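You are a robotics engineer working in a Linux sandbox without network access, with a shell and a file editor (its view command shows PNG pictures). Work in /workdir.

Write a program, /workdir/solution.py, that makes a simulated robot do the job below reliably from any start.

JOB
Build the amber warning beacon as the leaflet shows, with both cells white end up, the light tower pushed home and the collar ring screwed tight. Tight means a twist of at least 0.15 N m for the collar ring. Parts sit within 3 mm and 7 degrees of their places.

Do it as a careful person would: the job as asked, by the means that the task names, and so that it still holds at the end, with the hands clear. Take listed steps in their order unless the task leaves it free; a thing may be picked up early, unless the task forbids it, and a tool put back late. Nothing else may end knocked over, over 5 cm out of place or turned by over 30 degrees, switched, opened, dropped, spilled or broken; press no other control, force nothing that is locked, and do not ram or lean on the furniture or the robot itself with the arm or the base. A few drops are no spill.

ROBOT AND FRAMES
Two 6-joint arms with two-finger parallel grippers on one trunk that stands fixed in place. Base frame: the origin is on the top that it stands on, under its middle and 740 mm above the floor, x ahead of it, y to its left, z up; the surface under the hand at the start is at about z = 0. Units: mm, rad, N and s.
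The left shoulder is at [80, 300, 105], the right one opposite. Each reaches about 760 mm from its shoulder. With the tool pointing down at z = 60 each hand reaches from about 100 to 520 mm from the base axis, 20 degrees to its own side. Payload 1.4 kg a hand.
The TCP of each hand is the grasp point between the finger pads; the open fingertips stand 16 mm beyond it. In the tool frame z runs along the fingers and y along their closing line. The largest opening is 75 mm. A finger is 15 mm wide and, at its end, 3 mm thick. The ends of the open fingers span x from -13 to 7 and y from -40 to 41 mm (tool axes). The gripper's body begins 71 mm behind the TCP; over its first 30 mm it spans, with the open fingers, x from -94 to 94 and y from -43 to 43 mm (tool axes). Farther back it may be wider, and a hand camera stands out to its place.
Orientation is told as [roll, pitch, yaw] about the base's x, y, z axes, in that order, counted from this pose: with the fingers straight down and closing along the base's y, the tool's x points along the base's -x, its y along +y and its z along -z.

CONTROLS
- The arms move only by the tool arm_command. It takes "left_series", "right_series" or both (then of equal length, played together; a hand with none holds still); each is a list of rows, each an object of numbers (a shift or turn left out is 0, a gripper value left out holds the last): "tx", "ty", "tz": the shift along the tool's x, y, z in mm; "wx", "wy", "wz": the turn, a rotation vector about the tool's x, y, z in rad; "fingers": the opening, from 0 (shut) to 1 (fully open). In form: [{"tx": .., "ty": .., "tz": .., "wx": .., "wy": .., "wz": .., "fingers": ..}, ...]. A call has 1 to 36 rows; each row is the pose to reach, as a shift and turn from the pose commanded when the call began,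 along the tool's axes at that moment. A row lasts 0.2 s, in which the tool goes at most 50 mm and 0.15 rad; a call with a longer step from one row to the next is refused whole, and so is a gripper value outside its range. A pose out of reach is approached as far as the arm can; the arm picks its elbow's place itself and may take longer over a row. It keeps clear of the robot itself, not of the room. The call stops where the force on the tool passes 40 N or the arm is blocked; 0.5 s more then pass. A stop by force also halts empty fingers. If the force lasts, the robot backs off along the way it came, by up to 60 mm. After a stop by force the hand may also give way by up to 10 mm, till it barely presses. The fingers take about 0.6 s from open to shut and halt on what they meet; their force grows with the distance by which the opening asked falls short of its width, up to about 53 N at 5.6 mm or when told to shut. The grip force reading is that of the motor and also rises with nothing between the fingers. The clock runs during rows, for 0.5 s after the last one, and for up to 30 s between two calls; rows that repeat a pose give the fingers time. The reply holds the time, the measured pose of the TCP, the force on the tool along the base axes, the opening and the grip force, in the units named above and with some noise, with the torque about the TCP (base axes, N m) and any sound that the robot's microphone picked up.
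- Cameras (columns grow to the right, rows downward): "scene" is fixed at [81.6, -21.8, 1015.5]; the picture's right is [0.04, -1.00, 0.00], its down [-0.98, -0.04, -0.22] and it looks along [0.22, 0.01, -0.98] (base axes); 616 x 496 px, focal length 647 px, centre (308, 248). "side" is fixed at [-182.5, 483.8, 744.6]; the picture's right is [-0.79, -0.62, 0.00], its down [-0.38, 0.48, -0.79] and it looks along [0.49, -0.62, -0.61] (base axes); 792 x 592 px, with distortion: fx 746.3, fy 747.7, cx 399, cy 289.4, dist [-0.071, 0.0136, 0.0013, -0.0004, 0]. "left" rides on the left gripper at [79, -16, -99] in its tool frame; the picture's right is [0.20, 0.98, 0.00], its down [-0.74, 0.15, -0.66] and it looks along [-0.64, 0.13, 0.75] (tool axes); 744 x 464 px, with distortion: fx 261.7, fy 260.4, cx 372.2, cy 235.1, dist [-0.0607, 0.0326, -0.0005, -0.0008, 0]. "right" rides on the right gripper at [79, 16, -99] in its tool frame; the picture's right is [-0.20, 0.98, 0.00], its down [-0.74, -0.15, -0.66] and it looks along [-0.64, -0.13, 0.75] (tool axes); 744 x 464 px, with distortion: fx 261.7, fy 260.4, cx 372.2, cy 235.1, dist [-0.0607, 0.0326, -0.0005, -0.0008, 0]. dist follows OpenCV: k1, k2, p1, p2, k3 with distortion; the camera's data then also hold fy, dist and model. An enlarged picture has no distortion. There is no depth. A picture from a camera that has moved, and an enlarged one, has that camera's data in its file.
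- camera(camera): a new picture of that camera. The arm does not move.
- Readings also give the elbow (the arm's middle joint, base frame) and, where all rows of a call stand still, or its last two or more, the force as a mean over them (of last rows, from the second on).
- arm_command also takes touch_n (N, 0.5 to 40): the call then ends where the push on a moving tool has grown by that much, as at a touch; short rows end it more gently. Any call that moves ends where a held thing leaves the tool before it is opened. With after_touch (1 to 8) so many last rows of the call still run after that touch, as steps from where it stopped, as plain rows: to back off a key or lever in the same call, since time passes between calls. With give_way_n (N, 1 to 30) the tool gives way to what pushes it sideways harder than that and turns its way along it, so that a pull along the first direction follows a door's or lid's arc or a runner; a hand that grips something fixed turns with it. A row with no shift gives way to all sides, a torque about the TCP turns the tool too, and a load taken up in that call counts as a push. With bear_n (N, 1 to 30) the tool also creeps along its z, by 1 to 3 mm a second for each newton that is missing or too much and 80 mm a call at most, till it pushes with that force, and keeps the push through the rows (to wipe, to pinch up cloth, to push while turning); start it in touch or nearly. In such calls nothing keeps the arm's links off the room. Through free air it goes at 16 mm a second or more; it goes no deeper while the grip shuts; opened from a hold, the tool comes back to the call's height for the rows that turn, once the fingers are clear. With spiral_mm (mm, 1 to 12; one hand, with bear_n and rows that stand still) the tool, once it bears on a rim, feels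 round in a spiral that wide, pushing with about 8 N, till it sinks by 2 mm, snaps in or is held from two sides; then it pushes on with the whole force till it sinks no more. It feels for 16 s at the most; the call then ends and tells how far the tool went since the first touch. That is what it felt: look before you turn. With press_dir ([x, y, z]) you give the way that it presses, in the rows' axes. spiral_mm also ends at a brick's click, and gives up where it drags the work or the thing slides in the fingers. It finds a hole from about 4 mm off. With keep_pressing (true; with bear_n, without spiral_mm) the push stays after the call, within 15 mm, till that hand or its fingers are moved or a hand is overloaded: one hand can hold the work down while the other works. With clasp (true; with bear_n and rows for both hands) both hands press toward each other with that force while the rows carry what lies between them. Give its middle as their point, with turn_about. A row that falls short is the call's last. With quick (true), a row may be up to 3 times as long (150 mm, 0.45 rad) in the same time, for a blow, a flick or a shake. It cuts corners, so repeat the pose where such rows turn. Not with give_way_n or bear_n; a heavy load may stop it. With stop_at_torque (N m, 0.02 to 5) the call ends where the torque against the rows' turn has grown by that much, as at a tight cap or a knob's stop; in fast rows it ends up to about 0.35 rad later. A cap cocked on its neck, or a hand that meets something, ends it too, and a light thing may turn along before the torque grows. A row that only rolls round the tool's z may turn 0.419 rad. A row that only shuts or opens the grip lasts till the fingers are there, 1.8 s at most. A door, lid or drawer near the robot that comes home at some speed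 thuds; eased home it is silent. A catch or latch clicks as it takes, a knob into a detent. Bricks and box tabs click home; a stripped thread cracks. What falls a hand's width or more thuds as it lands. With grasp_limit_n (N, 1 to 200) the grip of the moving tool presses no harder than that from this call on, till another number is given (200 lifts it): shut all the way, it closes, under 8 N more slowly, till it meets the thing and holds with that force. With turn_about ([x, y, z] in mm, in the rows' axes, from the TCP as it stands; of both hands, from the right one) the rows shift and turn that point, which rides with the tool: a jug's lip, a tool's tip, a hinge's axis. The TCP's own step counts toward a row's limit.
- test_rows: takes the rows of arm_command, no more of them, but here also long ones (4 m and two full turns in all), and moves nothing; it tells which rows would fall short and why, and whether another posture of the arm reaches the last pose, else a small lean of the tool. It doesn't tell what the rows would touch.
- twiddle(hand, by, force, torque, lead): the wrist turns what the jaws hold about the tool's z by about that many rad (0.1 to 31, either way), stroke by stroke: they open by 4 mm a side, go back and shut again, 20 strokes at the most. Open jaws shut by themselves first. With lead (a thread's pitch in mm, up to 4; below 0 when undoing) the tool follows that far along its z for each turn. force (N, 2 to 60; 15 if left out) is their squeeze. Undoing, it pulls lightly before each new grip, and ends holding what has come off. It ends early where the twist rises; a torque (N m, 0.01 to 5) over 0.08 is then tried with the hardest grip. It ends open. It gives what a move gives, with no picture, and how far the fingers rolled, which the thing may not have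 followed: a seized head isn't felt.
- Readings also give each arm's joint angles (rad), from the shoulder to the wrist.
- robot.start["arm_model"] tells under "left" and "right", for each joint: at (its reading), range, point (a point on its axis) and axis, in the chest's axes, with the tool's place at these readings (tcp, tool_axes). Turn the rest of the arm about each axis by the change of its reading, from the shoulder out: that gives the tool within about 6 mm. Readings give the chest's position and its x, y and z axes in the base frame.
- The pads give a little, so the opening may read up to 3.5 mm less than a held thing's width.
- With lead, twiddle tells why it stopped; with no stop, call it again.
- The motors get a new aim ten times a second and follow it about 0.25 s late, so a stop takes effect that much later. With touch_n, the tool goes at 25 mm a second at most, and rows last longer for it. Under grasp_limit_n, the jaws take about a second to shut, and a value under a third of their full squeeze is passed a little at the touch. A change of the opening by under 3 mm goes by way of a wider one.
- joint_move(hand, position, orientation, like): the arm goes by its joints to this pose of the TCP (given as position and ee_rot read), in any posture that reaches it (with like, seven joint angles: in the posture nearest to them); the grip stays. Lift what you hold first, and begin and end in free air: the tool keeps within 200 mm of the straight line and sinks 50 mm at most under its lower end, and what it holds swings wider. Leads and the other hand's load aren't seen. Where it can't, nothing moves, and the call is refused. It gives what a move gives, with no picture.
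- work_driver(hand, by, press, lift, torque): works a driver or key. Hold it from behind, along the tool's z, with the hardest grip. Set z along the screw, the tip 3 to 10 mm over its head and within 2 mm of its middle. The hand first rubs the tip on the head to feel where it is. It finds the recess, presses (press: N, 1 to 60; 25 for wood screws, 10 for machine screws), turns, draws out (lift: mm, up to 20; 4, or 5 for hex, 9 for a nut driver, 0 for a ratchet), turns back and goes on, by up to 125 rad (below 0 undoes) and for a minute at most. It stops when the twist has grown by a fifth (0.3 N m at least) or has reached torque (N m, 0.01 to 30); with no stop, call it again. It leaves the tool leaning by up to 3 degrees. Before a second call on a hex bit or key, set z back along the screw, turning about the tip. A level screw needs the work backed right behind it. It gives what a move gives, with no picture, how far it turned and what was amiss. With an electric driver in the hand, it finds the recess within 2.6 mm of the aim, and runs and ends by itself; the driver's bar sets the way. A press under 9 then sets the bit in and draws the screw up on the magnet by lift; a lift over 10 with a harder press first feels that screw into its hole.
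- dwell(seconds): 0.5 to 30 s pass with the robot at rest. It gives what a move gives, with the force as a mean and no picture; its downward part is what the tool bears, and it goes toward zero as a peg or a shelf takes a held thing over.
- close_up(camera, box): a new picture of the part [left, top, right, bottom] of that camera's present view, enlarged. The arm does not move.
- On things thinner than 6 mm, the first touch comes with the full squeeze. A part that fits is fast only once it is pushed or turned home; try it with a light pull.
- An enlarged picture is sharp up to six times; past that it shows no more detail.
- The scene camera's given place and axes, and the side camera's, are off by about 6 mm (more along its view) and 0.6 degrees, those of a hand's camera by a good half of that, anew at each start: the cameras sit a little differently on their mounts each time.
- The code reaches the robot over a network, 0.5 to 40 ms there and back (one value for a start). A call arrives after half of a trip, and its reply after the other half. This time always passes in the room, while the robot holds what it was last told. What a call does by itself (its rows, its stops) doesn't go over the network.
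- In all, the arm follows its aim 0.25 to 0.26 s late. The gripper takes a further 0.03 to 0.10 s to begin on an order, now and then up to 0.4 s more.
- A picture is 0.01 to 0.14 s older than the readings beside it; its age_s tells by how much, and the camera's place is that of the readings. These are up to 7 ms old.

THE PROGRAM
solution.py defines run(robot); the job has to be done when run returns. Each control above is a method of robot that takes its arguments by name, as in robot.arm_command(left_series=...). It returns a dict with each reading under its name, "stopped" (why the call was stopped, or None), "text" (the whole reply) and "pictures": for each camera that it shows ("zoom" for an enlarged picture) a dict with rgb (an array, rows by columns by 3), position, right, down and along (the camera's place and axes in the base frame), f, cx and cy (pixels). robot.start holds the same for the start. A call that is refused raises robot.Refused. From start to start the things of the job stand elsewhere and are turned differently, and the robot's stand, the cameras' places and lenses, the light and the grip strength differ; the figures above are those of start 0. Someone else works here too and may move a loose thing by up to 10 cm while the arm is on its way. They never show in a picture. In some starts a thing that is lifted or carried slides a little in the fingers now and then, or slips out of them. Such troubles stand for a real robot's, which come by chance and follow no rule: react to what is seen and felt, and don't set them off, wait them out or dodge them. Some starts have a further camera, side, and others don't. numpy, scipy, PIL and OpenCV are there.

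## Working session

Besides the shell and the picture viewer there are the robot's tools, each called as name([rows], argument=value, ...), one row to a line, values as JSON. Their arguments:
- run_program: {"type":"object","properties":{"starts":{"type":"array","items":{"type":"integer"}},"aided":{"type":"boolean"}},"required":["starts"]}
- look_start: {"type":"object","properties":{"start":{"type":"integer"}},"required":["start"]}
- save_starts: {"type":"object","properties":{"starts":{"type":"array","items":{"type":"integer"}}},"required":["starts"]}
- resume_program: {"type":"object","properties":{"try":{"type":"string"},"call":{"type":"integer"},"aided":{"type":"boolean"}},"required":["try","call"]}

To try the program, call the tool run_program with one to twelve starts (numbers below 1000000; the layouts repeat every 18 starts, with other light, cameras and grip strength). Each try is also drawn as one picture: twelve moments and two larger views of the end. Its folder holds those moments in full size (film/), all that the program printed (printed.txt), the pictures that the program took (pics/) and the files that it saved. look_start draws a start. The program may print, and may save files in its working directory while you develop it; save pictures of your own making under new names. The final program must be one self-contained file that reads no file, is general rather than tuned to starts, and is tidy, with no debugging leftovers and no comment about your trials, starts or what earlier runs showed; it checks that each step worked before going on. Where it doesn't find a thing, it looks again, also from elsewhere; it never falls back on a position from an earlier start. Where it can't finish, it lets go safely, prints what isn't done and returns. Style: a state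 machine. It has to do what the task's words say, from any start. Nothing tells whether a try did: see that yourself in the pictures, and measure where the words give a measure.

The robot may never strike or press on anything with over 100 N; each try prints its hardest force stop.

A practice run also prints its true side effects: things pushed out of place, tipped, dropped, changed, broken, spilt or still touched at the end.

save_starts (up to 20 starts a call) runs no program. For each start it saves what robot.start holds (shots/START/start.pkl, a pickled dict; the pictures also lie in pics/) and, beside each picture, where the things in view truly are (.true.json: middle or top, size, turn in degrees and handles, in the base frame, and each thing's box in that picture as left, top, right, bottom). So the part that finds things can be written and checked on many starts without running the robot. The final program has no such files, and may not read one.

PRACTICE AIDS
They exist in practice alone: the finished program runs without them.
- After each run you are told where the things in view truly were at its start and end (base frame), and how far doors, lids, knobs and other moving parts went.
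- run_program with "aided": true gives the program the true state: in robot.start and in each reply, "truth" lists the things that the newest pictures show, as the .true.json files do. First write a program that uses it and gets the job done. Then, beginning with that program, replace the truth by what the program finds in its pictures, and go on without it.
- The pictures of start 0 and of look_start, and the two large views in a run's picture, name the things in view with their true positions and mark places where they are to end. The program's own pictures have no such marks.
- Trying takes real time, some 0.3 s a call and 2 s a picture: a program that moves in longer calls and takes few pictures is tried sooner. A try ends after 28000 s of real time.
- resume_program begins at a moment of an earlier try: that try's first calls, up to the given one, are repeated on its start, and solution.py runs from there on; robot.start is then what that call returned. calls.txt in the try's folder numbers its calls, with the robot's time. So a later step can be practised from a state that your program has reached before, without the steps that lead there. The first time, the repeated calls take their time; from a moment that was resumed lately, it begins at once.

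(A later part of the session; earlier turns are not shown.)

```bash
cd /workdir && cat src/35_calib.py src/40_world.py src/45_survey.py
```

```text
# ---------------------------------------------------------------- calibration

POSE_NOISE = np.r_[[0.7] * 3, [0.25 * DEG] * 3]
UNKNOWN = np.r_[[40.0] * 3, [0.5] * 3]


def fit_noise(result, eye):
    """The covariance of a fitted pose. Its distance from the eye hangs on the exact size of its outline."""
    depth = np.r_[0.004 * (result.pose[:3, 3] - eye), 0, 0, 0]
    return 4 * np.linalg.inv(result.information + np.diag(UNKNOWN ** -2.0)) + np.outer(depth, depth)


class Landmark:
    """A thing for as long as it stays put: its best pose, and the first guess with its deviations."""

    def __init__(self, pose, spread):
        self.pose, self.guess, self.spread = pose, pose, np.asarray(spread, float)


class Calibration:
    """Finds the errors of both arms and the poses of landmarks from all that the hand cameras have seen."""

    def __init__(self, arms):
        self.arms, self.sightings, self.landmarks = arms, [], []
        self.covariance = None
        self.solve()

    def add(self, arm, landmark, result):
        if landmark not in self.landmarks:
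            self.landmarks.append(landmark)
        pose = arm.pose
        lever = np.eye(6)
        lever[:3, 3:] = -cross_matrix(result.pose[:3, 3] - pose[:3, 3])
        noise = fit_noise(result, arm.camera[:3, 3]) + (lever * POSE_NOISE ** 2) @ lever.T
        self.sightings.append((arm, arm.joints, inverse(pose) @ result.pose, np.linalg.inv(noise), landmark))
        self.solve()

    def columns(self, item):
        if item in self.arms:
            return 18 * self.arms.index(item) + np.arange(18)
        return 18 * len(self.arms) + 6 * self.landmarks.index(item) + np.arange(6)

    def solve(self):
        for turn in range(4 if len(self.sightings) < 12 else 2):
            size = 18 * len(self.arms) + 6 * len(self.landmarks)
            normal, gradient = np.zeros((size, size)), np.zeros(size)

            def weigh(columns, jacobian, residual, weight):
                normal[np.ix_(columns, columns)] += jacobian.T @ weight @ jacobian
                gradient[columns] += jacobian.T @ weight @ residual

            for arm in self.arms:
                weigh(self.columns(arm), np.eye(18), arm.errors, np.diag(ARM_ERRORS ** -2.0))
                tip = arm.pose_at(arm.home)[:3, 3]
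                weigh(self.columns(arm), arm.error_jacobian(arm.home, tip)[:3], tip - arm.chain(arm.home)[0][:3, 3],
                      np.eye(3) / 7.0 ** 2)
            for mark in self.landmarks:
                weigh(self.columns(mark), np.eye(6), twist_to(mark.guess, mark.pose), np.diag(mark.spread ** -2.0))
            for index, (arm, q, seen, weight, mark) in enumerate(self.sightings):
                pose = arm.pose_at(q) @ seen
                residual = twist_to(mark.pose, pose)
                fresh = turn == 0 and index == len(self.sightings) - 1
                trust = 1.0 if fresh else 1 / (1 + residual @ weight @ residual / 16)
                weigh(np.r_[self.columns(arm), self.columns(mark)],
                      np.hstack([arm.error_jacobian(q, pose[:3, 3]), -np.eye(6)]), residual, trust * weight)
            self.covariance = np.linalg.inv(normal)
            step = -self.covariance @ gradient
            for arm in self.arms:
                arm.errors = arm.errors + step[self.columns(arm)]
            for mark in self.landmarks:
                mark.pose = nudged(mark.pose, step[self.columns(mark)])

    def doubt(self, arm, landmark):
        """The covariance of a landmark's pose as this arm's camera will see it now."""
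        jacobian, columns = arm.error_jacobian(arm.joints, landmark.pose[:3, 3]), self.columns(arm)
        own = np.diag(4 * POSE_NOISE ** 2)
        if landmark in self.landmarks:
            jacobian, columns = np.hstack([jacobian, -np.eye(6)]), np.r_[columns, self.columns(landmark)]
        else:
            own = own + np.diag(landmark.spread ** 2)
        return jacobian @ self.covariance[np.ix_(columns, columns)] @ jacobian.T + own


# ---------------------------------------------------------------- the table and what stands on it

ROUGH = np.array([12.0, 12.0, 0.3, 0.004, 0.004, 1.5])
NUDGED = np.array([1.5, 1.5, 0.3, 0.004, 0.004, 0.04])
TRAVEL_HEIGHTS = (50, 75, 100, 130, 170)
FOOT_PLATE = Box((-48, -102, 0), (28, 102, 8))


class Obstacle:
    """Something to keep away from; `margin` allows for how roughly its place is known."""

    def __init__(self, solids, pose=np.eye(4), margin=0.0):
        self.shape, self.pose, self.margin, self.parent = Shape([], solids), pose, margin, None


class Part:
    """A part of the beacon. It rests somewhere (`mark`), or it rides at `local` on a hand or on the base."""

    def __init__(self, kind, pose, spread=ROUGH):
        self.kind, self.shape, self.fitted = kind, SHAPES[kind], False
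        self.rest(pose, spread)

    def rest(self, pose, spread):
        self.mark, self.parent, self.local, self.margin = Landmark(pose, spread), None, None, spread[0]

    def ride(self, parent, pose):
        self.mark, self.parent, self.local, self.margin = None, parent, inverse(parent.pose) @ pose, 0.0

    @property
    def pose(self):
        return self.mark.pose if self.parent is None else self.parent.pose @ self.local

    @property
    def points(self):
        return apply(self.pose, self.shape.cloud)

    @property
    def lying(self):
        return tilt_of(self.pose) > 1


class World:
    """Knows what is where, and finds clear ways for the arms."""

    def __init__(self, arms):
        self.arms, self.parts, self.obstacles = arms, [], []
        self.fixtures = [Obstacle([Tube(52, 0, 45), Tube(42, 0, 110), Tube(25, 0, 600)])]
        self.fixtures += [Obstacle([Tube(48, 0, 140), FOOT_PLATE], frame(arm.foot * [1, 1, 0])) for arm in arms]

    def hand(self, arm, q, opening, load=None):
        """The hand at these joint angles as spheres, with what it carries: a (shape, pose in the tool frame)."""
        rows = hand_spheres(round(opening), arm.side)
        if load:
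            cloud = apply(load[1], load[0].cloud)
            rows = np.vstack([rows, np.c_[cloud, np.zeros(len(cloud))]])
        return np.c_[apply(arm.pose_at(q), rows[:, :3]), rows[:, 3]]

    def room(self, arm, q, opening, load=None, skip=()):
        """The least gap between the arm at these joint angles and anything but the table and the parts in `skip`."""
        hand, links = self.hand(arm, q, opening, load), arm.link_spheres(q)
        body = np.vstack([hand, links])
        gaps = [sphere_gap(hand[hand[:, 3] > 0], links[:4]) + 8]
        skip = [*skip, arm]
        for thing in self.fixtures + self.obstacles + self.parts:
            if not carried_by(thing, skip):
                spheres = hand if thing in self.fixtures[1:] else body
                gaps.append(gap_to(spheres, thing.shape, thing.pose) - thing.margin)
        for other in self.arms:
            if other is not arm:
                gaps.append(sphere_gap(body[body[:, 3] > 0], other.outline) - 25)
        return min(gaps)

    def raised(self, arm, q, opening, load, height):
        """The posture with the hand lifted until all of it is `height` above the table."""
        low, high = np.minimum(arm.limits[:, 0] + 0.06, q), np.maximum(arm.limits[:, 1] - 0.06, q)
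        for _ in range(30):
            if lowest(self.hand(arm, q, opening, load)) >= height:
                break
            higher = arm.solve(shifted(arm.chain(q)[0], 9 * UP))
            q = np.clip(q - [0, 0.025, 0, 0, 0, 0] if higher is None else higher, low, high)
        return q

    def ways(self, arm, goal, opening, load):
        """Lists of postures that lead to `goal`: over the top of the parts at first, then by ever wider detours."""
        start, chance = arm.joints, np.random.default_rng(0)
        if norm(arm.pose_at(goal)[:3, 3] - arm.pose[:3, 3]) < 60:
            yield [goal]
        ends = [[self.raised(arm, q, opening, load, height) for q in (start, goal)] for height in TRAVEL_HEIGHTS]
        for height, (a, b) in zip(TRAVEL_HEIGHTS, ends):
            count = int(np.abs(b - a).max() / 0.35) + 2
            yield [self.raised(arm, q, opening, load, height) for q in np.linspace(a, b, count)] + [goal]
        for spread in np.linspace(0.2, 1.0, 400):
            a, b = ends[chance.integers(len(ends))][0], ends[chance.integers(len(ends))][1]
            detour = chance.normal(0, spread * np.array([0.3, 0.4, 0.5, 0.6, 0.5, 0.5]))
            vias = [np.clip(a + share * (b - a) + detour, *(arm.limits + [0.1, -0.1]).T)
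                    for share in np.sort(chance.random(chance.integers(1, 3)))]
            if all(arm.solve(arm.chain(q)[0]) is not None and abs(q[4]) < 1.2 for q in vias):
                yield [a] + [self.raised(arm, q, opening, load, TRAVEL_HEIGHTS[1]) for q in vias] + [b, goal]

    def route(self, arm, goal, opening):
        """Postures that lead to `goal` with room to spare."""
        start, load = arm.joints, arm.held and (arm.held.shape, arm.held.local)
        opening = max(opening, arm.opening)
        needed = [min(20.0, self.room(arm, q, opening, load) - 2) for q in (start, goal)]
        floor = min(20.0, *(lowest(self.hand(arm, q, opening, load)) - 2 for q in (start, goal)))

        def clear(q):
            gap = min(20.0, *(least + 40 * np.abs(q - end).max() for least, end in zip(needed, (start, goal))))
            return lowest(self.hand(arm, q, opening, load)) > floor and self.room(arm, q, opening, load) > gap

        for waypoints in self.ways(arm, goal, opening, load):
            legs = zip([start] + waypoints, waypoints)
            steps = np.vstack([np.linspace(a, b, int(np.abs(b - a).max() / 0.04) + 2)[1:] for a, b in legs])
            if all(clear(q) for offset in (4, 0, 2, 6, 1, 3, 5, 7) for q in steps[offset::8]):
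                return waypoints
        raise Setback(f"no clear way for the {arm.side} arm")

    def travel(self, arm, goal, fingers=None):
        """Takes an arm to a pose, or to joint angles."""
        q = goal if goal.ndim == 1 else arm.joints_for(goal)
        if q is None:
            raise Setback(f"a pose is out of the {arm.side} arm's reach")
        waypoints = self.route(arm, q, fingers or 0)
        kept = [b for a, b in zip([arm.joints] + waypoints, waypoints) if np.abs(b - a).max() > 1e-6]
        arm.sweep(kept or [q], fingers)


def carried_by(thing, others):
    """Whether a thing is one of the others, or rides on one of them."""
    return thing in others or (getattr(thing, "parent", None) is not None and carried_by(thing.parent, others))


def gap_to(spheres, shape, pose):
    return float((shape.distance(apply(inverse(pose), spheres[:, :3])) - spheres[:, 3]).min())


def sphere_gap(some, others):
    return float((np.linalg.norm(some[:, None, :3] - others[:, :3], axis=-1) - some[:, None, 3] - others[:, 3]).min())


def lowest(spheres):
    return float((spheres[:, 2] - spheres[:, 3]).min())


# ---------------------------------------------------------------- finding things on the table

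TILE_SCALE, PATCH = 1.8, 48.0
POLE = np.array([(-0.12 * z, 0, z, 50 if z < 120 else 30) for z in range(0, 500, 25)])
WORK_AREA = (GRID[..., 0] > 0) & (GRID[..., 0] < 580) & (GRID[..., 1] < 400)


def surfaces(view):
    """Marks the pixels that show the green mat, and those that show something pale. The brightest things in a
    fixed camera's view are white, which tells its colour cast."""
    logs = np.log(cv2.GaussianBlur(view.rgb, (0, 0), 0.7) + 4)
    darkest = logs.min(-1)
    logs -= np.median(logs[darkest >= np.percentile(darkest, 96)], 0)
    green, blue, light = logs @ [-0.75, 1, -0.25], logs @ [0, -1, 1], logs.mean(-1)
    likely = (green >= np.percentile(green, 88)) & (light >= np.percentile(light, 15))
    green, light = green / np.median(green[likely]), light - np.median(light[likely])
    mat = (green > 0.5) & (light > -0.8) & (blue < 0.15)
    return mat, ~mat & (light > -0.5) & (green > -0.3) & (np.ptp(logs, axis=-1) < 0.25)


def shadow_of(view, spheres):
    """Marks the pixels that these spheres cover."""
    image = np.zeros(view.size[::-1], np.uint8)
    for centre, radius in zip(spheres[:, :3], spheres[:, 3]):
        if apply(inverse(view.pose), centre)[2] > 2 * radius:
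            cv2.circle(image, view.project(centre).astype(int).tolist(), int(radius * view.scale(centre)) + 1, 1, -1)
    return image > 0


def on_grid(view, mask):
    """A mask of pixels as it falls on the table's grid."""
    pixels = view.project(GRID)
    return (view.read(mask.astype(np.float32), pixels) > 0.5) & view.holds(pixels, 1)


def block(*sides):
    return np.ones([int(side / CELL) | 1 for side in sides], bool)


def guesses(kind, place, step):
    """The poses in which a thing may rest with its middle at a place, `step` rad apart."""
    shape = SHAPES[kind]
    for posture in POSTURES[kind]:
        period = 2 * np.pi if tilt_of(posture) > 1 else shape.period
        centred = shifted(posture, -apply(posture, shape.cloud).mean(0) * [1, 1, 0]) if tilt_of(posture) > 1 else posture
        for yaw in np.arange(0, max(period, step / 2), step):
            yield upright(place * [1, 1, 0], yaw) @ centred


def detect(view, kind, places, radius):
    """Things of one kind within `radius` of these places, as fits."""
    shape, results = SHAPES[kind], []
    for place in places:
        found = [search(view, shape, guess, radius, 2.0) for guess in guesses(kind, place, (90 if kind == "base" else 22.5) * DEG)]
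        for score, pose in sorted(found, key=first, reverse=True)[:3]:
            if score > 0.25:
                result = fit(view, shape, pose, ROUGH * [0.3, 0.3, 3, 1, 1, 0.2], 2.5)
                results.append(fit(view, shape, result.pose, ROUGH * [0.3, 0.3, 3, 1, 1, 0.2], 1.2))
                results[-1].score = search(view, shape, results[-1].pose, 0, 1.5)[0]
    return results


class Chart:
    """What the fixed cameras have shown of each cell of the table: bare mat, something pale, or anything else."""

    def __init__(self, arms):
        self.arms, self.views = arms, []
        self.bare, self.pale, self.seen = np.zeros((3, *GRID.shape[:2]), bool)

    def enter(self, view):
        """Enters a camera's whole view; gives the cells on which it shows something other than the robot."""
        feet = [[*arm.foot[:2], z, 50] for arm in self.arms for z in (30, 70, 110)]
        robot = np.vstack([POLE, feet, *(arm.outline + [0, 0, 0, 16] for arm in self.arms)])
        clear = on_grid(view, ~shadow_of(view, robot))
        for arm in self.arms:
            clear &= FOOT_PLATE.distance(GRID - arm.foot * [1, 1, 0]) > 16
        bare, pale = (on_grid(view, mask) & clear for mask in surfaces(view))
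        self.bare, self.pale, self.seen = self.bare | bare, self.pale | pale, self.seen | clear
        self.views.append(view)
        return clear & ~bare

    def beyond(self):
        """Marks the cells behind the line along which the mat ends in pale paper or wall."""
        x, y = GRID[:, 0, 0], GRID[0, :, 1]
        bare = ndimage.binary_opening(self.bare, block(8, 8))

        def share(mask, start, length):
            return np.mean([np.roll(mask, -k, 0) for k in range(int(start / CELL), int((start + length) / CELL))], 0)

        ends = (share(bare, -12, 12) > 0.6) & (share(bare, 0, 90) == 0) & (share(self.pale, 0, 20) > 0.3)
        ends &= ((x > 300) & (x < x[-1] - 90))[:, None]
        known = ends.any(0) | bare[x > x[-1] - 110].any(0)
        known &= ndimage.uniform_filter1d(known.astype(float), 15) > 0.4
        if not known.any():
            return GRID[..., 0] > np.max(x[bare.any(1)], initial=400)
        limits = np.where(ends.any(0), x[ends.argmax(0)], x[-1] - 90)[known]
        limits = ndimage.median_filter(limits, 41, mode="nearest")
        sides = np.clip(np.searchsorted(y[known], y) + [[-1], [0]], 0, len(limits) - 1)
        return GRID[..., 0] >= ndimage.minimum_filter1d(limits[sides].min(0), 7)

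    def wall(self):
        """How far to the right the mat is seen to reach."""
        bare = ndimage.binary_opening(self.bare & (GRID[..., 0] < 480), block(20, 20))
        return np.percentile(GRID[0, bare.argmax(1)[bare.any(1)], 1], 25) if bare.any() else -440.0

    def clutter(self, parts):
        """Marks the cells that are covered by something other than these parts."""
        covered = self.seen & ~self.bare & ~self.beyond() & (GRID[..., 1] > self.wall() + 20) & (GRID[..., 0] > 0)
        for view, part in itertools.product(self.views, parts):
            image = np.zeros(view.size[::-1], np.uint8)
            points = np.vstack([part.points, part.points * [1, 1, 0]])
            cv2.fillConvexPoly(image, cv2.convexHull(view.project(points).astype(np.int32)), 1)
            covered &= ~ndimage.binary_dilation(on_grid(view, image), block(28, 28))
        return ndimage.binary_opening(covered, block(12, 12))


def patches(marked):
    """The middles of the squares of the work area in which cells are marked."""
    marked = ndimage.binary_fill_holes(ndimage.binary_opening(marked, np.ones((2, 2)))) & WORK_AREA
    squares = np.unique(np.floor(GRID[marked] / PATCH), axis=0)
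    return (squares + [0.5, 0.5, 0]) * PATCH
```

```bash
cd /workdir && cat src/50_plan.py src/60_skills.py
```

```text
# ---------------------------------------------------------------- choosing grasps and places

class Handling:
    """How a kind of part is taken and put in. Heights are in mm above its foot, or above its seat for `stops`."""

    def __init__(self, width, tips, spare, force, stops=(), releases=(0,), lying=None):
        self.width, self.tips, self.spare, self.force = width, tips, spare, force
        self.stops, self.releases, self.lying = stops, releases, lying


HANDLING = {
    "base": Handling(54.6, 22.0, 20, 25),
    "cell": Handling(15.0, 18.0, 16, 20, (26, 18.5), (3, 7, 10), lying=19.5),
    "board": Handling(12.0, 4.6, 16, 20, (20, 11)),
    "tower": Handling(13.0, 14.0, 16, 30, (20, 11), lying=10.5),
    "seal": Handling(49.7, -1.0, 14, 2, (68, 26, 11), (2,)),
    "lens": Handling(44.0, 22.0, 20, 15, (62, 26, 11), lying=42.0),
    "collar": Handling(58.5, 8.0, 16, 20, (72, 44, 10)),
}
TIP_EDGE, TIP_HALF = np.array([1.15, 0, FINGERTIP]), 5.85
YAWS = np.arange(24) * 15 * DEG


class Grasp:
    """A pose of the tool in a part's frame. Grasps of one `family` lead to the same choice of poses at the seat."""

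    def __init__(self, part, tip, yaw, pitch, width, cost, family):
        turn = rot(UP * yaw) @ rot([0, pitch, 0]) @ TOOL_DOWN
        tool = frame(tip + UP * TIP_HALF * abs(np.sin(pitch)) - turn @ TIP_EDGE, turn)
        self.local, self.width, self.cost, self.family = inverse(part.pose) @ tool, width, cost, family
        self.opening = min(width + HANDLING[part.kind].spare, FULL_OPENING)
        self.rise = max(part.points[:, 2].max() - tip[2], 0) + 14


def grasps(part):
    handling, pose = HANDLING[part.kind], part.pose
    if part.lying:
        footward = np.arctan2(-pose[1, 2], -pose[0, 2])
        tip = apply(pose, UP * handling.lying) * [1, 1, 0] + UP * max(pose[2, 3] - 5.0, 1.8)
        return [Grasp(part, tip, footward + back * np.pi, pitch * DEG, handling.width,
                      abs(pitch - (35 if back else -35)) / 30 + 1.5 * back, (back, pitch))
                for back in (0, 1) for pitch in (-35, -30, -24, -12, 0, 12, 24, 30, 35)]
    tip, pitches = apply(pose, UP * handling.tips), (0, -12, -24, -35, 15)
    if part.kind in ("board", "tower"):
        widths = (12.0, 17.0) if part.kind == "board" else (13.0, 13.0)
        return [Grasp(part, tip, yaw_of(pose) + k * np.pi / 2, pitch * DEG, widths[k % 2], abs(pitch) / 25, (k, pitch))
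                for k in range(4) for pitch in pitches]
    return [Grasp(part, tip, yaw_of(pose) + yaw, pitch * DEG, handling.width, abs(pitch) / 25,
                  (yaw, pitch) if part.shape.period else pitch) for yaw in YAWS for pitch in pitches]


class Plan:
    """An arm takes a part by `grasp` and puts it at `seat` on the base, or else down at `spot` on the table."""

    def __init__(self, arm, grasp, seat=None, release=0.0, spot=None):
        self.arm, self.grasp, self.seat, self.release, self.spot = arm, grasp, seat, release, spot


class Planner:
    def __init__(self, world):
        self.world, self.arms = world, world.arms

    @property
    def base(self):
        return next(part for part in self.world.parts if part.kind == "base")

    def strain(self, arm, tool, opening, gap, load=None, skip=()):
        """How awkward a pose of the tool is; infinite where it is out of reach or nearer than `gap` to anything."""
        q = arm.joints_for(tool, 3 * DEG)
        if q is None or lowest(self.world.hand(arm, q, opening)) < 1.2:
            return np.inf
        room = self.world.room(arm, q, opening, load, skip)
        if room < gap:
            return np.inf
        return (2 * max(0, 1 - arm.slack(q) / (20 * DEG)) ** 2 + 2 * max(0, 1 - room / (4 * gap)) ** 2
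                + 0.15 * abs(q[5]) + 0.15 * abs(q[4]))

    def pick_cost(self, arm, part, pose, grasp):
        tool = pose @ grasp.local
        cost = grasp.cost + self.strain(arm, tool, grasp.opening, 4, skip=[part])
        if cost < np.inf:
            cost += 0.3 * self.strain(arm, shifted(tool, UP * grasp.rise), grasp.opening, 6, skip=[part])
        return cost

    def seats(self, part):
        """Where a part may go, in the base's frame."""
        fitted = [other for other in self.world.parts if other.fitted]
        if part.kind == "cell":
            taken = [other.local[0, 3] for other in fitted if other.kind == "cell"]
            places = [(x, 0, WELL_FLOOR) for x in (-WELL_X, WELL_X) if all(abs(x - other) > 5 for other in taken)]
        else:
            places = [(0, 0, SEAT_HEIGHTS[part.kind])]
        return [upright(place, yaw) for place in places for yaw in ((0, np.pi) if part.shape.period else YAWS)]

    def best_seat(self, arm, part, local, width, enough=0.0):
        """The cost, seat and height of release that suit a part held with the tool at `local`."""
        handling, best = HANDLING[part.kind], (np.inf, None, None)
        for seat, (rank, release) in itertools.product(self.seats(part), enumerate(handling.releases)):
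            tool = self.base.pose @ seat @ local
            cost = 0.5 * rank
            if cost < best[0]:
                cost += self.strain(arm, shifted(tool, UP * release), width + 4, 1.0, skip=[part])
            if cost < best[0]:
                cost += 0.3 * self.strain(arm, shifted(tool, UP * handling.stops[0]), width + 4, 2.0, skip=[part])
            if cost < best[0]:
                best = cost, seat, release
            if best[0] < enough:
                break
        return best

    def picks(self, part, arms):
        """The best way of taking a part for each arm and family of grasps, as (cost, arm, grasp), best first."""
        best = {}
        for arm, grasp in itertools.product(arms, grasps(part)):
            cost = self.pick_cost(arm, part, part.pose, grasp) + arm.handicap
            if cost < best.get((arm, grasp.family), [np.inf])[0]:
                best[arm, grasp.family] = cost, arm, grasp
        return sorted(best.values(), key=first)

    def direct(self, part):
        """The best plan that takes a part from where it is to its seat, if there is one."""
        best = np.inf, None
        for cost, arm, grasp in self.picks(part, self.arms):
            if cost < best[0]:
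                more, seat, release = self.best_seat(arm, part, grasp.local, grasp.width)
                if cost + more < best[0]:
                    best = cost + more, Plan(arm, grasp, seat, release)
        return best

    def spots(self, part, ideal):
        """Free places on the table, those nearest to `ideal` first."""
        reach = np.linalg.norm(part.points[:, :2] - part.pose[:2, 3], axis=1).max()
        places = np.array([(x, y, 2.0) for x in range(130, 421, 15) for y in range(-480, 121, 15)], float)
        for thing in self.world.fixtures + self.world.obstacles + self.world.parts:
            if not carried_by(thing, [part]):
                places = places[thing.shape.distance(apply(inverse(thing.pose), places)) > reach + thing.margin + 20]
        return places[np.argsort(np.linalg.norm(places[:, :2] - ideal[:2], axis=1))] * [1, 1, 0]

    def moved(self, part, place, turn):
        """The pose of a part when it is turned and set down at another place on the table."""
        height = part.pose[2, 3] if part.lying else 0.0
        return frame(place + UP * height, rot(UP * turn) @ part.pose[:3, :3])

    def finals(self, part, within=0.0):
        """The grasps by which a part can be put on its seat, as (cost, arm, grasp): the best, and all within so much."""
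        options = [(grasp.cost + arm.handicap, arm, grasp) for arm, grasp in itertools.product(self.arms, grasps(part))]
        seat_costs, found, best = {}, [], np.inf
        for cost, arm, grasp in sorted(options, key=first):
            if cost > best + within:
                break
            if (arm, grasp.family) not in seat_costs:
                seat_costs[arm, grasp.family] = self.best_seat(arm, part, grasp.local, grasp.width, enough=0.5)[0]
            found.append((cost + seat_costs[arm, grasp.family], arm, grasp))
            best = min(best, found[-1][0])
        return sorted((item for item in found if item[0] < min(best + within + 1e-6, np.inf)), key=first)

    def carry(self, part, picks, pose, limit):
        """The best of these picks by which a part can also be set down at `pose`, as a plan."""
        costs = [(cost + self.pick_cost(arm, part, pose, grasp) - grasp.cost, arm, grasp) for cost, arm, grasp in picks]
        cost, arm, grasp = min(costs, key=first, default=(np.inf, None, None))
        return Plan(arm, grasp, spot=pose) if cost < np.inf and cost < picks[0][0] + limit else None

    def staged(self, part):
        """A plan that sets a part down where and how it can be taken straight to its seat."""
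        finals, picks = self.finals(part, 0.3), self.picks(part, self.arms)[:4]
        finals = finals[::max(1, len(finals) // 6)]
        for limit in (0.8, 2.0, 6.0) if finals and picks else ():
            foot = finals[0][1].foot
            ideal = foot + unit((part.pose[:3, 3] - foot) * [1, 1, 0]) * 310
            for place, turn in itertools.product(self.spots(part, ideal)[:120:4], sorted(wrapped(YAWS), key=abs)):
                pose = self.moved(part, place, turn)
                if any(self.pick_cost(arm, part, pose, grasp) < grasp.cost + limit for _, arm, grasp in finals):
                    plan = self.carry(part, picks, pose, limit)
                    if plan:
                        return plan
        raise Setback(f"no way to take the {part.kind} to its place")

    def site_cost(self, pose, parts, limit=np.inf):
        """How awkward it is to fit these parts with the base at this pose."""
        base, mark, total = self.base, self.base.mark, 0.0
        base.mark = Landmark(pose, NUDGED)
        for part in sorted(parts, key=lambda part: not part.lying):
            if total < limit:
                total += min(map(first, self.finals(part)), default=np.inf)
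        base.mark = mark
        return total

    def site(self, parts):
        """A plan that sets the base where these parts are easier to fit; None if it stands well enough."""
        base, picks = self.base, self.picks(self.base, self.arms)
        best = self.site_cost(base.pose, parts) - 1.2, None
        if not picks or best[0] < 0.4 * len(parts) - 1.2:
            return None
        foot, here = picks[0][1].foot, base.pose[:3, 3] * [1, 1, 0]
        ideal = foot + unit((here - foot) * [1, 1, 0]) * 285
        for place, side in itertools.product([here, *self.spots(base, ideal)[:240:6]], (-30 * DEG, 30 * DEG)):
            turn = wrapped(np.arctan2(*(place - foot)[1::-1]) + side - yaw_of(base.pose), np.pi)
            pose, effort = self.moved(base, place, turn), norm(place - here) / 300
            cost = effort + self.site_cost(pose, parts, best[0] - effort)
            plan = self.carry(base, picks[:12], pose, 2.0) if cost < best[0] else None
            if plan:
                best = cost, plan
        return best[1]

    def viewpoints(self, arm, part, yaws=(0, -0.7, 0.7, -1.4, 1.4)):
        """Poses of the tool from which the hand's camera sees a part well, the best first."""
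        points = part.points
        target = np.array([*points[:, :2].mean(0), points[:, 2].max()])
        outward = np.arctan2(*(target - arm.foot)[1::-1])
        for gap, yaw, pitch in itertools.product((40, 60, 85), yaws, (0, -18, -35, -50)):
            turn = rot(UP * (outward + yaw)) @ rot([0, pitch * DEG, 0]) @ TOOL_DOWN
            tool = frame(target - turn @ [12, 0, FINGERTIP + gap], turn)
            if self.strain(arm, tool, FULL_OPENING, 12) < 3:
                yield tool


# ---------------------------------------------------------------- looking, taking and putting

MIN_QUALITY = 0.45
GIVE = 0.23
GRIP_DOUBT = np.array([0.5, 0.3, 0.5, 0.015, 0.03, 0.015])
SLIP_DOUBT = np.array([2.5, 0.6, 2.5, 0.03, 0.12, 0.03])
SEAT_DOUBT = np.array([1.0, 1.0, 2.0, 0.04, 0.04, 0.04])


def turned_doubt(spread, pose):
    """The covariance, in base axes, of deviations that are given along the axes of a pose."""
    axes = np.kron(np.eye(2), pose[:3, :3])
    return (axes * spread ** 2) @ axes.T


class Hands:
    """The skills that the job is made of."""

    def __init__(self, link):
        self.link = link
        self.arms = [Arm(link, "right"), Arm(link, "left")]
        self.world, self.calibration = World(self.arms), Calibration(self.arms)
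        self.planner = Planner(self.world)
        self.grip = None

    def look(self, arm, *parts, astray=0.0):
        """Measures parts in one enlarged picture; `astray` allows for their having moved by so many mm.
        Gives their poses as they are seen from the hand, and None for a part that is not seen."""
        extra = np.diag((astray * np.array([1, 1, 0.2, 0.002, 0.002, 0.03]) / 3) ** 2)
        doubts = [self.doubt(arm, part) + extra for part in parts]
        pad = 2 + 3 * np.sqrt(max(max(doubt[0, 0], doubt[1, 1]) for doubt in doubts))
        view, tool = arm.snap(np.vstack([part.points for part in parts]), pad), arm.pose
        fingers, results = (Shape([], [Fingers(arm.opening, 1.2)]), tool), {}
        for part, doubt in zip(parts, doubts):
            expected = results[part.parent].pose @ part.local if part.parent in results else part.pose
            view.screens = [fingers] + [(other.shape, other.pose) for other in self.world.parts if other is not part
                                        and other.margin < 5 and norm(other.pose[:2, 3] - part.pose[:2, 3]) < 100]
            result = find(view, part.shape, expected, doubt)
            if result.quality >= MIN_QUALITY:
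                results[part] = result
        seen = {part: inverse(tool) @ result.pose for part, result in results.items()}
        for part, result in results.items():
            result.pose = arm.pose @ seen[part]
            if part is arm.held:
                seen[part] = self.update_grip(arm, result)
            elif part.mark is not None:
                if part.margin == 0 and norm(result.pose[:2, 3] - part.pose[:2, 3]) > 4:
                    part.rest(nudged(part.pose, twist_to(part.pose, result.pose) * [1, 1, 0, 0, 0, 1]), NUDGED)
                self.calibration.add(arm, part.mark, result)
                part.margin = 0.0
        return [arm.pose @ seen[part] if part in seen else None for part in parts]

    def doubt(self, arm, part):
        if part.mark is not None:
            return self.calibration.doubt(arm, part.mark)
        return turned_doubt(SLIP_DOUBT, arm.pose) if part is arm.held else np.diag(SEAT_DOUBT ** 2)

    def update_grip(self, arm, result):
        """Weighs a sighting of the held part against how it was taken; a part that has slid is taken as seen."""
        tool = arm.pose
        prior, noise = turned_doubt(GRIP_DOUBT, tool), fit_noise(result, arm.camera[:3, 3])
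        change = twist_to(tool @ self.grip, result.pose)
        weighed = np.linalg.solve(prior + noise, change)
        if change @ weighed > 20:
            self.grip = arm.held.local = inverse(tool) @ result.pose
        else:
            arm.held.local = inverse(tool) @ nudged(tool @ self.grip, prior @ weighed)
        return arm.held.local

    def must_see(self, arm, *parts):
        poses = self.look(arm, *parts)
        if any(pose is None for pose in poses):
            poses = self.look(arm, *parts, astray=15)
        for part, pose in zip(parts, poses):
            if pose is None:
                raise Setback(f"the {part.kind} is not where it was expected")
        return poses

    def inspect(self, part):
        """Looks at a part from close by, with an arm that is calibrated if one can get there."""
        for arm in sorted(self.arms, key=lambda arm: not arm.calibrated):
            for tool in itertools.islice(self.planner.viewpoints(arm, part), 0, 6, 4):
                self.world.travel(arm, tool, FULL_OPENING)
                if self.look(arm, part)[0] is not None:
                    return arm
        raise Setback(f"the {part.kind} is not where it was expected")

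    def calibrate(self, arm, part):
        """Looks at the open fingers, and at a part from several sides."""
        arm.find_fingers()
        sightings = 0
        for yaw in (0.0, -0.9, 0.9, 0.3):
            tool = next(self.planner.viewpoints(arm, part, [yaw]), None)
            if tool is not None:
                self.world.travel(arm, tool, FULL_OPENING)
                self.must_see(arm, part)
                sightings += 1
        if sightings < 2:
            raise Setback(f"the {arm.side} hand cannot get a good look at the {part.kind}")
        arm.calibrated = True

    def pick(self, arm, part, grasp):
        handling = HANDLING[part.kind]
        self.world.travel(arm, shifted(part.pose @ grasp.local, UP * grasp.rise), grasp.opening)
        arm.open_to(grasp.opening)
        pose, = self.must_see(arm, part)
        arm.glide(shifted(pose @ grasp.local, UP * grasp.rise), tolerance=2.0)
        arm.glide(shifted(pose @ grasp.local, UP * 4))
        pose, = self.must_see(arm, part)
        arm.glide(pose @ grasp.local, step=3, tolerance=0.8)
        pose, = self.must_see(arm, part)
        pose = nudged(pose, 0.5 * twist_to(pose, part.pose))
        arm.stay(2, grasp.width + 5)
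        arm.stay(1, 0, grasp_limit_n=handling.force)
        if not -5 < arm.opening - grasp.width < 2.5:
            raise Setback(f"the fingers did not close on the {part.kind}")
        part.ride(arm, pose)
        part.local[:3, 3] -= [0, apply(part.local, grasp.local[:3, 3])[1], 0]
        arm.held, self.grip = part, part.local
        arm.glide(shifted(arm.pose, UP * grasp.rise), step=8)
        self.must_see(arm, part)

    def let_go(self, arm, opening, rise):
        """Opens the fingers where they are and draws the hand up; gives the pose in which the part was left."""
        pose, arm.held = arm.held.pose, None
        arm.stay(3, opening)
        return pose

    def put_down(self, arm, part, spot, grasp):
        goal = spot @ inverse(part.local)
        self.world.travel(arm, shifted(goal, UP * grasp.rise))
        self.must_see(arm, part)
        arm.glide(shifted(spot @ inverse(part.local), UP * 4))
        arm.glide(shifted(spot @ inverse(part.local), -UP * 0.5), step=2)
        self.let_go(arm, grasp.opening, grasp.rise)
        part.rest(spot, NUDGED * [2, 2, 1, 1, 1, 2])
        arm.glide(shifted(arm.pose, UP * grasp.rise))
        self.must_see(arm, part)

    def target(self, arm, part, seat):
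        """Looks at the held part and at what it goes on, and gives its seat as seen from the hand."""
        base = self.planner.base
        if part.kind == "tower":
            board = next(other for other in self.world.parts if other.kind == "board")
            _, pose, _ = self.must_see(arm, base, board, part)
            turn = np.pi * round((yaw_of(seat) - yaw_of(board.local)) / np.pi)
            return upright(apply(pose, UP * SOCKET_TOP), yaw_of(pose) + turn)
        return self.must_see(arm, base, part)[0] @ seat

    def align(self, arm, part, seat, height, tolerance):
        """Corrects, look by look, until the held part is right over its seat; gives that seat."""
        for _ in range(8):
            target = self.target(arm, part, seat)
            twist = twist_to(part.pose, shifted(target, UP * height))
            lever = 14 if part.kind == "board" else 3
            if norm(twist[:2]) + lever * abs(twist[5]) < tolerance and abs(twist[2]) < 1.5 and norm(twist[3:5]) < 0.03:
                break
            arm.glide(shifted(target, UP * height) @ inverse(part.local), step=5)
            tolerance *= 1.12
        return target

    def insert(self, arm, part, seat, release):
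        handling, base = HANDLING[part.kind], self.planner.base
        self.world.travel(arm, shifted(base.pose @ seat, UP * handling.stops[0]) @ inverse(part.local))
        target = self.align(arm, part, seat, handling.stops[0], 1.5)
        for height in handling.stops[1:]:
            arm.glide(shifted(target, UP * height) @ inverse(part.local), step=5)
            target = self.align(arm, part, seat, height, 0.45)
        arm.glide(shifted(target, UP * release) @ inverse(part.local), step=2)
        base.rest(base.pose, NUDGED)
        base.margin = 0.0
        target = self.target(arm, part, seat)
        return twist_to(target, part.pose)

    def press_home(self, arm, part):
        """Pushes the held part straight down, harder and harder; tells whether it was heard to snap in."""
        start, self.link.sounds = arm.pose, []

        def level():
            return frame([*start[:2, 3], arm.pose[2, 3] - 0.5], start[:3, :3])

        for force in (3, 6, 8, 10, 12, 14, 17, 20):
            arm.push(level(), force, part.pose[:3, 3])
            if self.link.sounds:
                arm.push(level(), force + 4, part.pose[:3, 3])
                break
        arm.push(shifted(level(), UP * (0.5 + GIVE * force)), 0, part.pose[:3, 3])
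        return any("snap" in sound or "click" in sound for sound in self.link.sounds)
```

```bash
cd /workdir && cat exp/dev.py exp/ecommon.py exp/e3.py exp/s1.py; ls exp
```

```text
# ---- practice hooks
import os, pickle, time, sys, traceback
from PIL import Image
np.set_printoptions(precision=2, suppress=True, linewidth=220)
LOG = open('log.txt', 'w'); DEV = dict(n=0, calls=0, t=0.0, views=[], link=None, rec=[])
os.makedirs('my', exist_ok=True)
def log(*a): print('[%d %.0fs]' % (DEV['calls'], DEV['t']), *a, file=LOG, flush=True)
def tw(t): return '%s %s' % (np.asarray(t[:3]).round(2), (np.asarray(t[3:]) / DEG).round(1))
def ps(p): return '%s yaw %.1f tilt %.1f' % (p[:3, 3].round(1), yaw_of(p) / DEG, tilt_of(p) / DEG)
class Counting:
    def __init__(s, robot): s.robot = robot; s.start = robot.start; s.Refused = robot.Refused
    def __getattr__(s, name):
        f = getattr(s.robot, name)
        def call(**k):
            r = f(**k); DEV['calls'] += 1; DEV['t'] = r.get('time_s', DEV['t'])
            if 'truth' in r: DEV['truth'] = r['truth']
            if name not in ('camera', 'close_up'):
                side = k.get('hand') or ('left' if 'left_series' in k else 'right')
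                extra = {a: b for a, b in k.items() if not a.endswith('series')}
                txt = [l for l in r['text'].split('\n') if l and not l.startswith(('left_', 'right_', 'chest', 'time_s', 'truth')) and 'joints allow' not in l]
                log('  ', name[:3], side[0], len(k.get(side + '_series', [])), extra or '', 'F', r[side + '_force'], 'T', r[side + '_torque'], 'w', r[side + '_width'], r[side + '_gripper_force'], r['stopped'] or '', ' | '.join(txt)[:400])
            return r
        return call
def overlay(view, items, text):
    im = (255 * (view.rgb / 255) ** 0.7).astype(np.uint8).copy()
    for shape, pose, screens in items:
        view.screens = screens; t = Trace(view, shape, pose)
        if not len(t.chosen): continue
        sc = view.scale(pose[:3, 3]); g, s = find_edges(view, t, max(.3 * sc, 2))
        for p, gg, ss in zip(t.pixels, g, s):
            ok = abs(gg) < max(.22 * sc, 1.2) and ss > .12
            cv2.circle(im, tuple(int(round(v * 16)) for v in p), 18, (0, 255, 0) if ok else (255, 0, 255), -1, cv2.LINE_AA, 4)
    cv2.putText(im, text, (4, im.shape[0] - 8), 0, .5, (255, 255, 0), 1, cv2.LINE_AA)
    return im
_find = find
def find(view, shape, pose, doubt):
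    r = _find(view, shape, pose, doubt); kind = next((k for k, v in SHAPES.items() if v is shape), '?')
    DEV['views'].append((view, shape, r, list(view.screens), kind, pose, doubt))
    return r
_look = Hands.look
def look(self, arm, *parts, **k):
    DEV['views'] = []; q = arm.joints; tool = arm.pose; out = _look(self, arm, *parts, **k); V = DEV['views']
    name = '%03d_%s' % (DEV['calls'], '_'.join(p.kind for p in parts)); view = V[0][0]
    Image.fromarray(view.rgb.astype(np.uint8)).save('my/%s.png' % name, compress_level=1)
    Image.fromarray(overlay(view, [(v[1], v[2].pose, v[3]) for v in V], name + ' ' + ' '.join('%.2f' % v[2].quality for v in V))).save('my/%s.jpg' % name, quality=85)
    DEV['rec'].append(dict(name=name, side=arm.side, q=q, tool=tool, opening=arm.opening, camera=view.pose, focal=view.focal, centre=view.centre, held=arm.held and arm.held.kind,
                           fits=[dict(kind=v[4], pose=v[2].pose, quality=v[2].quality, expected=v[5], doubt=v[6]) for v in V], world=[(p.kind, p.pose, p.fitted) for p in self.world.parts]))
    pickle.dump(DEV['rec'], open('rec.pkl', 'wb'))
    for v in V: log('look', v[4], 'q %.2f n %d' % (v[2].quality, v[2].count), 'moved', tw(twist_to(v[5], v[2].pose)), 'sd', np.sqrt(np.diag(v[6]))[:3].round(1), '->', ps(v[2].pose))
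    return out
Hands.look = look
def wrap(cls, name, show=None):
    f = getattr(cls, name)
    def g(self, *a, **k):
        log(name.upper(), *[getattr(x, 'kind', None) or getattr(x, 'side', None) or (x if isinstance(x, (int, float, str)) else '') for x in a])
        t0 = time.process_time(); r = f(self, *a, **k)
        if show: log(name, '=>', show(self, r), 'cpu %.1f' % (time.process_time() - t0))
        return r
    setattr(cls, name, g)
def dump(obj, tag):
    class P(pickle.Pickler):
        def persistent_id(s, o):
            if o is obj.link: return ('link',)
            if isinstance(o, type) and o.__name__ in globals() and globals()[o.__name__] is o: return ('cls', o.__name__)
            if isinstance(o, Shape):
                for k, v in SHAPES.items():
                    if v is o: return ('shape', k)
    for a in obj.arms: a.known_outline = (None, None)
    obj.saved_reply = {k: v for k, v in obj.link.reply.items() if k != 'pictures'}
    with open('state_%d.pkl' % DEV['calls'], 'wb') as f: P(f).dump(obj)
    log('STATE', DEV['calls'], tag)
def undump(path, link):
    class U(pickle.Unpickler):
        def persistent_load(s, i): return link if i[0] == 'link' else globals()[i[1]] if i[0] == 'cls' else SHAPES[i[1]]
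    DEV['calls'] = int(path.split('_')[-1][:-4])
    return U(open(path, 'rb')).load()
def shot(link, tag, P=None, half=40, cams=('side', 'scene')):
    for cam in cams:
        pic = link.camera(cam)
        if P is not None:
            v = View(pic); u = v.project(np.array(P, float)); h = max(half * v.scale(np.array(P, float)), v.size[1] / 12); w = h * v.size[0] / v.size[1]
            pic = link.close_up(cam, [u[0] - w, u[1] - h, u[0] + w, u[1] + h])
        Image.fromarray(pic['rgb']).save('my/%03d_%s_%s.png' % (DEV['calls'], tag, cam))
def from_truth(world, start):
    import json, glob
    names = {'beacon base': 'base', 'blue cell': 'cell', 'round flasher board': 'board', 'seal ring': 'seal', 'amber lens': 'lens', 'light tower': 'tower', 'collar ring': 'collar'}
    T = {}
    for f in glob.glob('/workdir/shots/%d/pics/*.true.json' % (start % 18)):
        for t in json.load(open(f))['things']: T[(t['name'], tuple(t['centre']))] = t
    for t in T.values():
        c = np.array(t['centre'], float); kind = names.get(t['name'])
        if kind and t['tilt'] > 45:
            R = rot(UP * t['yaw'] * DEG) @ rot([np.pi / 2, 0, 0]); world.parts.append(Part(kind, frame([c[0], c[1], 6.65 if kind == 'tower' else 7.5] - R @ [0, 0, 7.7 if kind == 'tower' else 13.3], R)))
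        elif kind: world.parts.append(Part(kind, upright([c[0], c[1], t['foot_top_z'][0]], t['yaw'] * DEG)))
        elif t['name'] == 'leaflet': world.obstacles.append(Obstacle([Wedge(210, 270, 25 * DEG)], upright(c * [1, 1, 0], (t['yaw'] + 90) * DEG) @ frame([-97, 0, 0]), 8))
        elif t['name'] == 'parts holder' and c[2] == 15: world.obstacles.append(Obstacle([Box([-45, -80, 0], [45, 80, 16])], upright(c * [1, 1, 0], t['yaw'] * DEG)))
        else: s = np.array(t['size']) / 2 + [8, 8, 0]; world.obstacles.append(Obstacle([Box(-s, s)], upright(c, t['yaw'] * DEG)))
for n in ('pick','insert','align','put_down','inspect','calibrate'): wrap(Hands,n)
def get(H,kind): return next(p for p in H.world.parts if p.kind==kind)
def fetch(H,part):
    for k in range(3):
        H.inspect(part); t0=time.process_time(); cost,plan=H.planner.direct(part); log('direct',cost,plan and (plan.arm.side,plan.grasp.family,plan.release,ps(plan.seat)),time.process_time()-t0)
        if cost<2.5 and plan.arm.calibrated: break
        plan=H.planner.staged(part); log('staged',plan.arm.side,plan.grasp.family,ps(plan.spot),time.process_time()-t0)
        H.pick(plan.arm,part,plan.grasp); H.put_down(plan.arm,part,plan.spot,plan.grasp)
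    H.pick(plan.arm,part,plan.grasp); return plan
def tau6(arm):
    r=arm.link.reply; pose,axes,pts=arm.chain(arm.joints)
    return axes[5]@(np.array(r['right_torque'])+np.cross((pose[:3,3]-pts[5])/1000,r['right_force']))
def turn(H,arm,base,start,a0,a1,force,chunk,rows):
    axis=base.pose[:3,3]*[1,1,0]; n=int(abs(a1-a0)/chunk+0.5)
    for k in range(max(n,1)):
        path=[]
        for a in a0+np.linspace(k,k+1,rows+1)[1:]*(a1-a0)/max(n,1):
            T=frame(axis)@upright([0,0,0],a)@frame(-axis)@start; T[2,3]=arm.pose[2,3]-0.3
            path.append(arm.straining(arm.joints_for(T),force,axis))
        s=arm.play(path,adapt=False); t=twist_to(T,arm.pose)
        log('turned %.0f'%(a/DEG),'z %.2f'%arm.pose[2,3],'err',tw(t),'dq',((arm.joints-arm.aim)*1000).round(0),'tau6 %.3f'%tau6(arm),'Fz',arm.link.reply['right_force'][2],s or '',arm.link.sounds)
def run(robot):
    link=Link(Counting(robot)); H=undump('/workdir/runs/025_start0/state_469.pkl',link); W=H.world; arm=H.arms[0]; base=H.planner.base
    try:
        part=get(H,'collar'); s=arm.pose; log('lag',arm.lag*1000)
        turn(H,arm,base,s,0,-120*DEG,10,40*DEG,6)
        for f in (15,20,24,24): turn(H,arm,base,s,-120*DEG,-120*DEG,f,1,2)
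        turn(H,arm,base,s,-120*DEG,-189*DEG,24,3*DEG,2)
        turn(H,arm,base,s,-189*DEG,-150*DEG,24,3*DEG,2)
        a,b=H.look(arm,base,part); log('collar',b is not None and ps(inverse(a)@b), ps(a)); log(DEV.get('truth'))
    except Exception: log(traceback.format_exc()); print(traceback.format_exc())
def run(robot):
    link=Link(Counting(robot)); H=Hands(link); arm=H.arms[0]; out=[]
    def keep(tag,pic): out.append(dict(tag=tag,pic={k:(cv2.imencode('.png',v)[1] if k=='rgb' else v) for k,v in pic.items()},reply={k:v for k,v in link.reply.items() if k not in('pictures','truth')}))
    def tiles(cam,wide):
        v=View(wide); c=np.array([280,-150,0.]); zoom=np.clip(1.8/v.scale(c),1,5.9); size=v.size/zoom; step=size-70*v.scale(c)
        px=v.project(GRID[(GRID[...,0]>50)&(GRID[...,0]<500)&(GRID[...,1]<200)&(GRID[...,1]>-520)]); px=px[v.holds(px)]
        lo,hi=px.min(0),px.max(0); n=np.ceil((hi-lo-size)/step).astype(int)+1
        for a in np.linspace(lo[0],hi[0]-size[0],n[0]):
            for b in np.linspace(lo[1],hi[1]-size[1],n[1]):
                if ((px>[a,b]+size*.15)&(px<[a,b]+size*.85)).all(1).any(): keep(cam+'_tile',link.close_up(cam,[a,b,a+size[0],b+size[1]]))
    for cam in ('scene','side','right'):
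        if cam in robot.start['pictures']: keep(cam,robot.start['pictures'][cam])
    tiles('scene',robot.start['pictures']['scene'])
    for k,(sw,r) in enumerate(((50,260),(0,170))):
        T=upright(arm.foot*[1,1,0],sw*DEG)@frame([r,0,150],TOOL_DOWN); q=arm.joints_for(T)
        if k==0: arm.sweep([arm.joints_for(frame([340,-300,150],TOOL_DOWN)),q])
        else: arm.sweep([q])
        if k==0:
            w=link.camera('scene'); keep('scene',w); tiles('scene',w)
            if 'side' in robot.start['pictures']: keep('side',link.camera('side'))
        keep('right',link.camera('right'))
        for a in (60,312): keep('right_tile',link.close_up('right',[a,0,a+372,232]))
    pickle.dump(out,open('views.pkl','wb'))
__pycache__
a_fric.py
ba.pkl
ba.py
common.py
dev.py
e1.py
e2.py
e3.py
e_fric.py
ecommon.py
errs.py
errs2.py
fingers.py
lib0.py
measure.py
params.json
resid.py
s1.py
shapes_p.py
sv.py
t1.py
t2.py
t3.py
t4.py
t5.py
t6.py
t7.py
t8.py
t9.py
t_fingers.py
```

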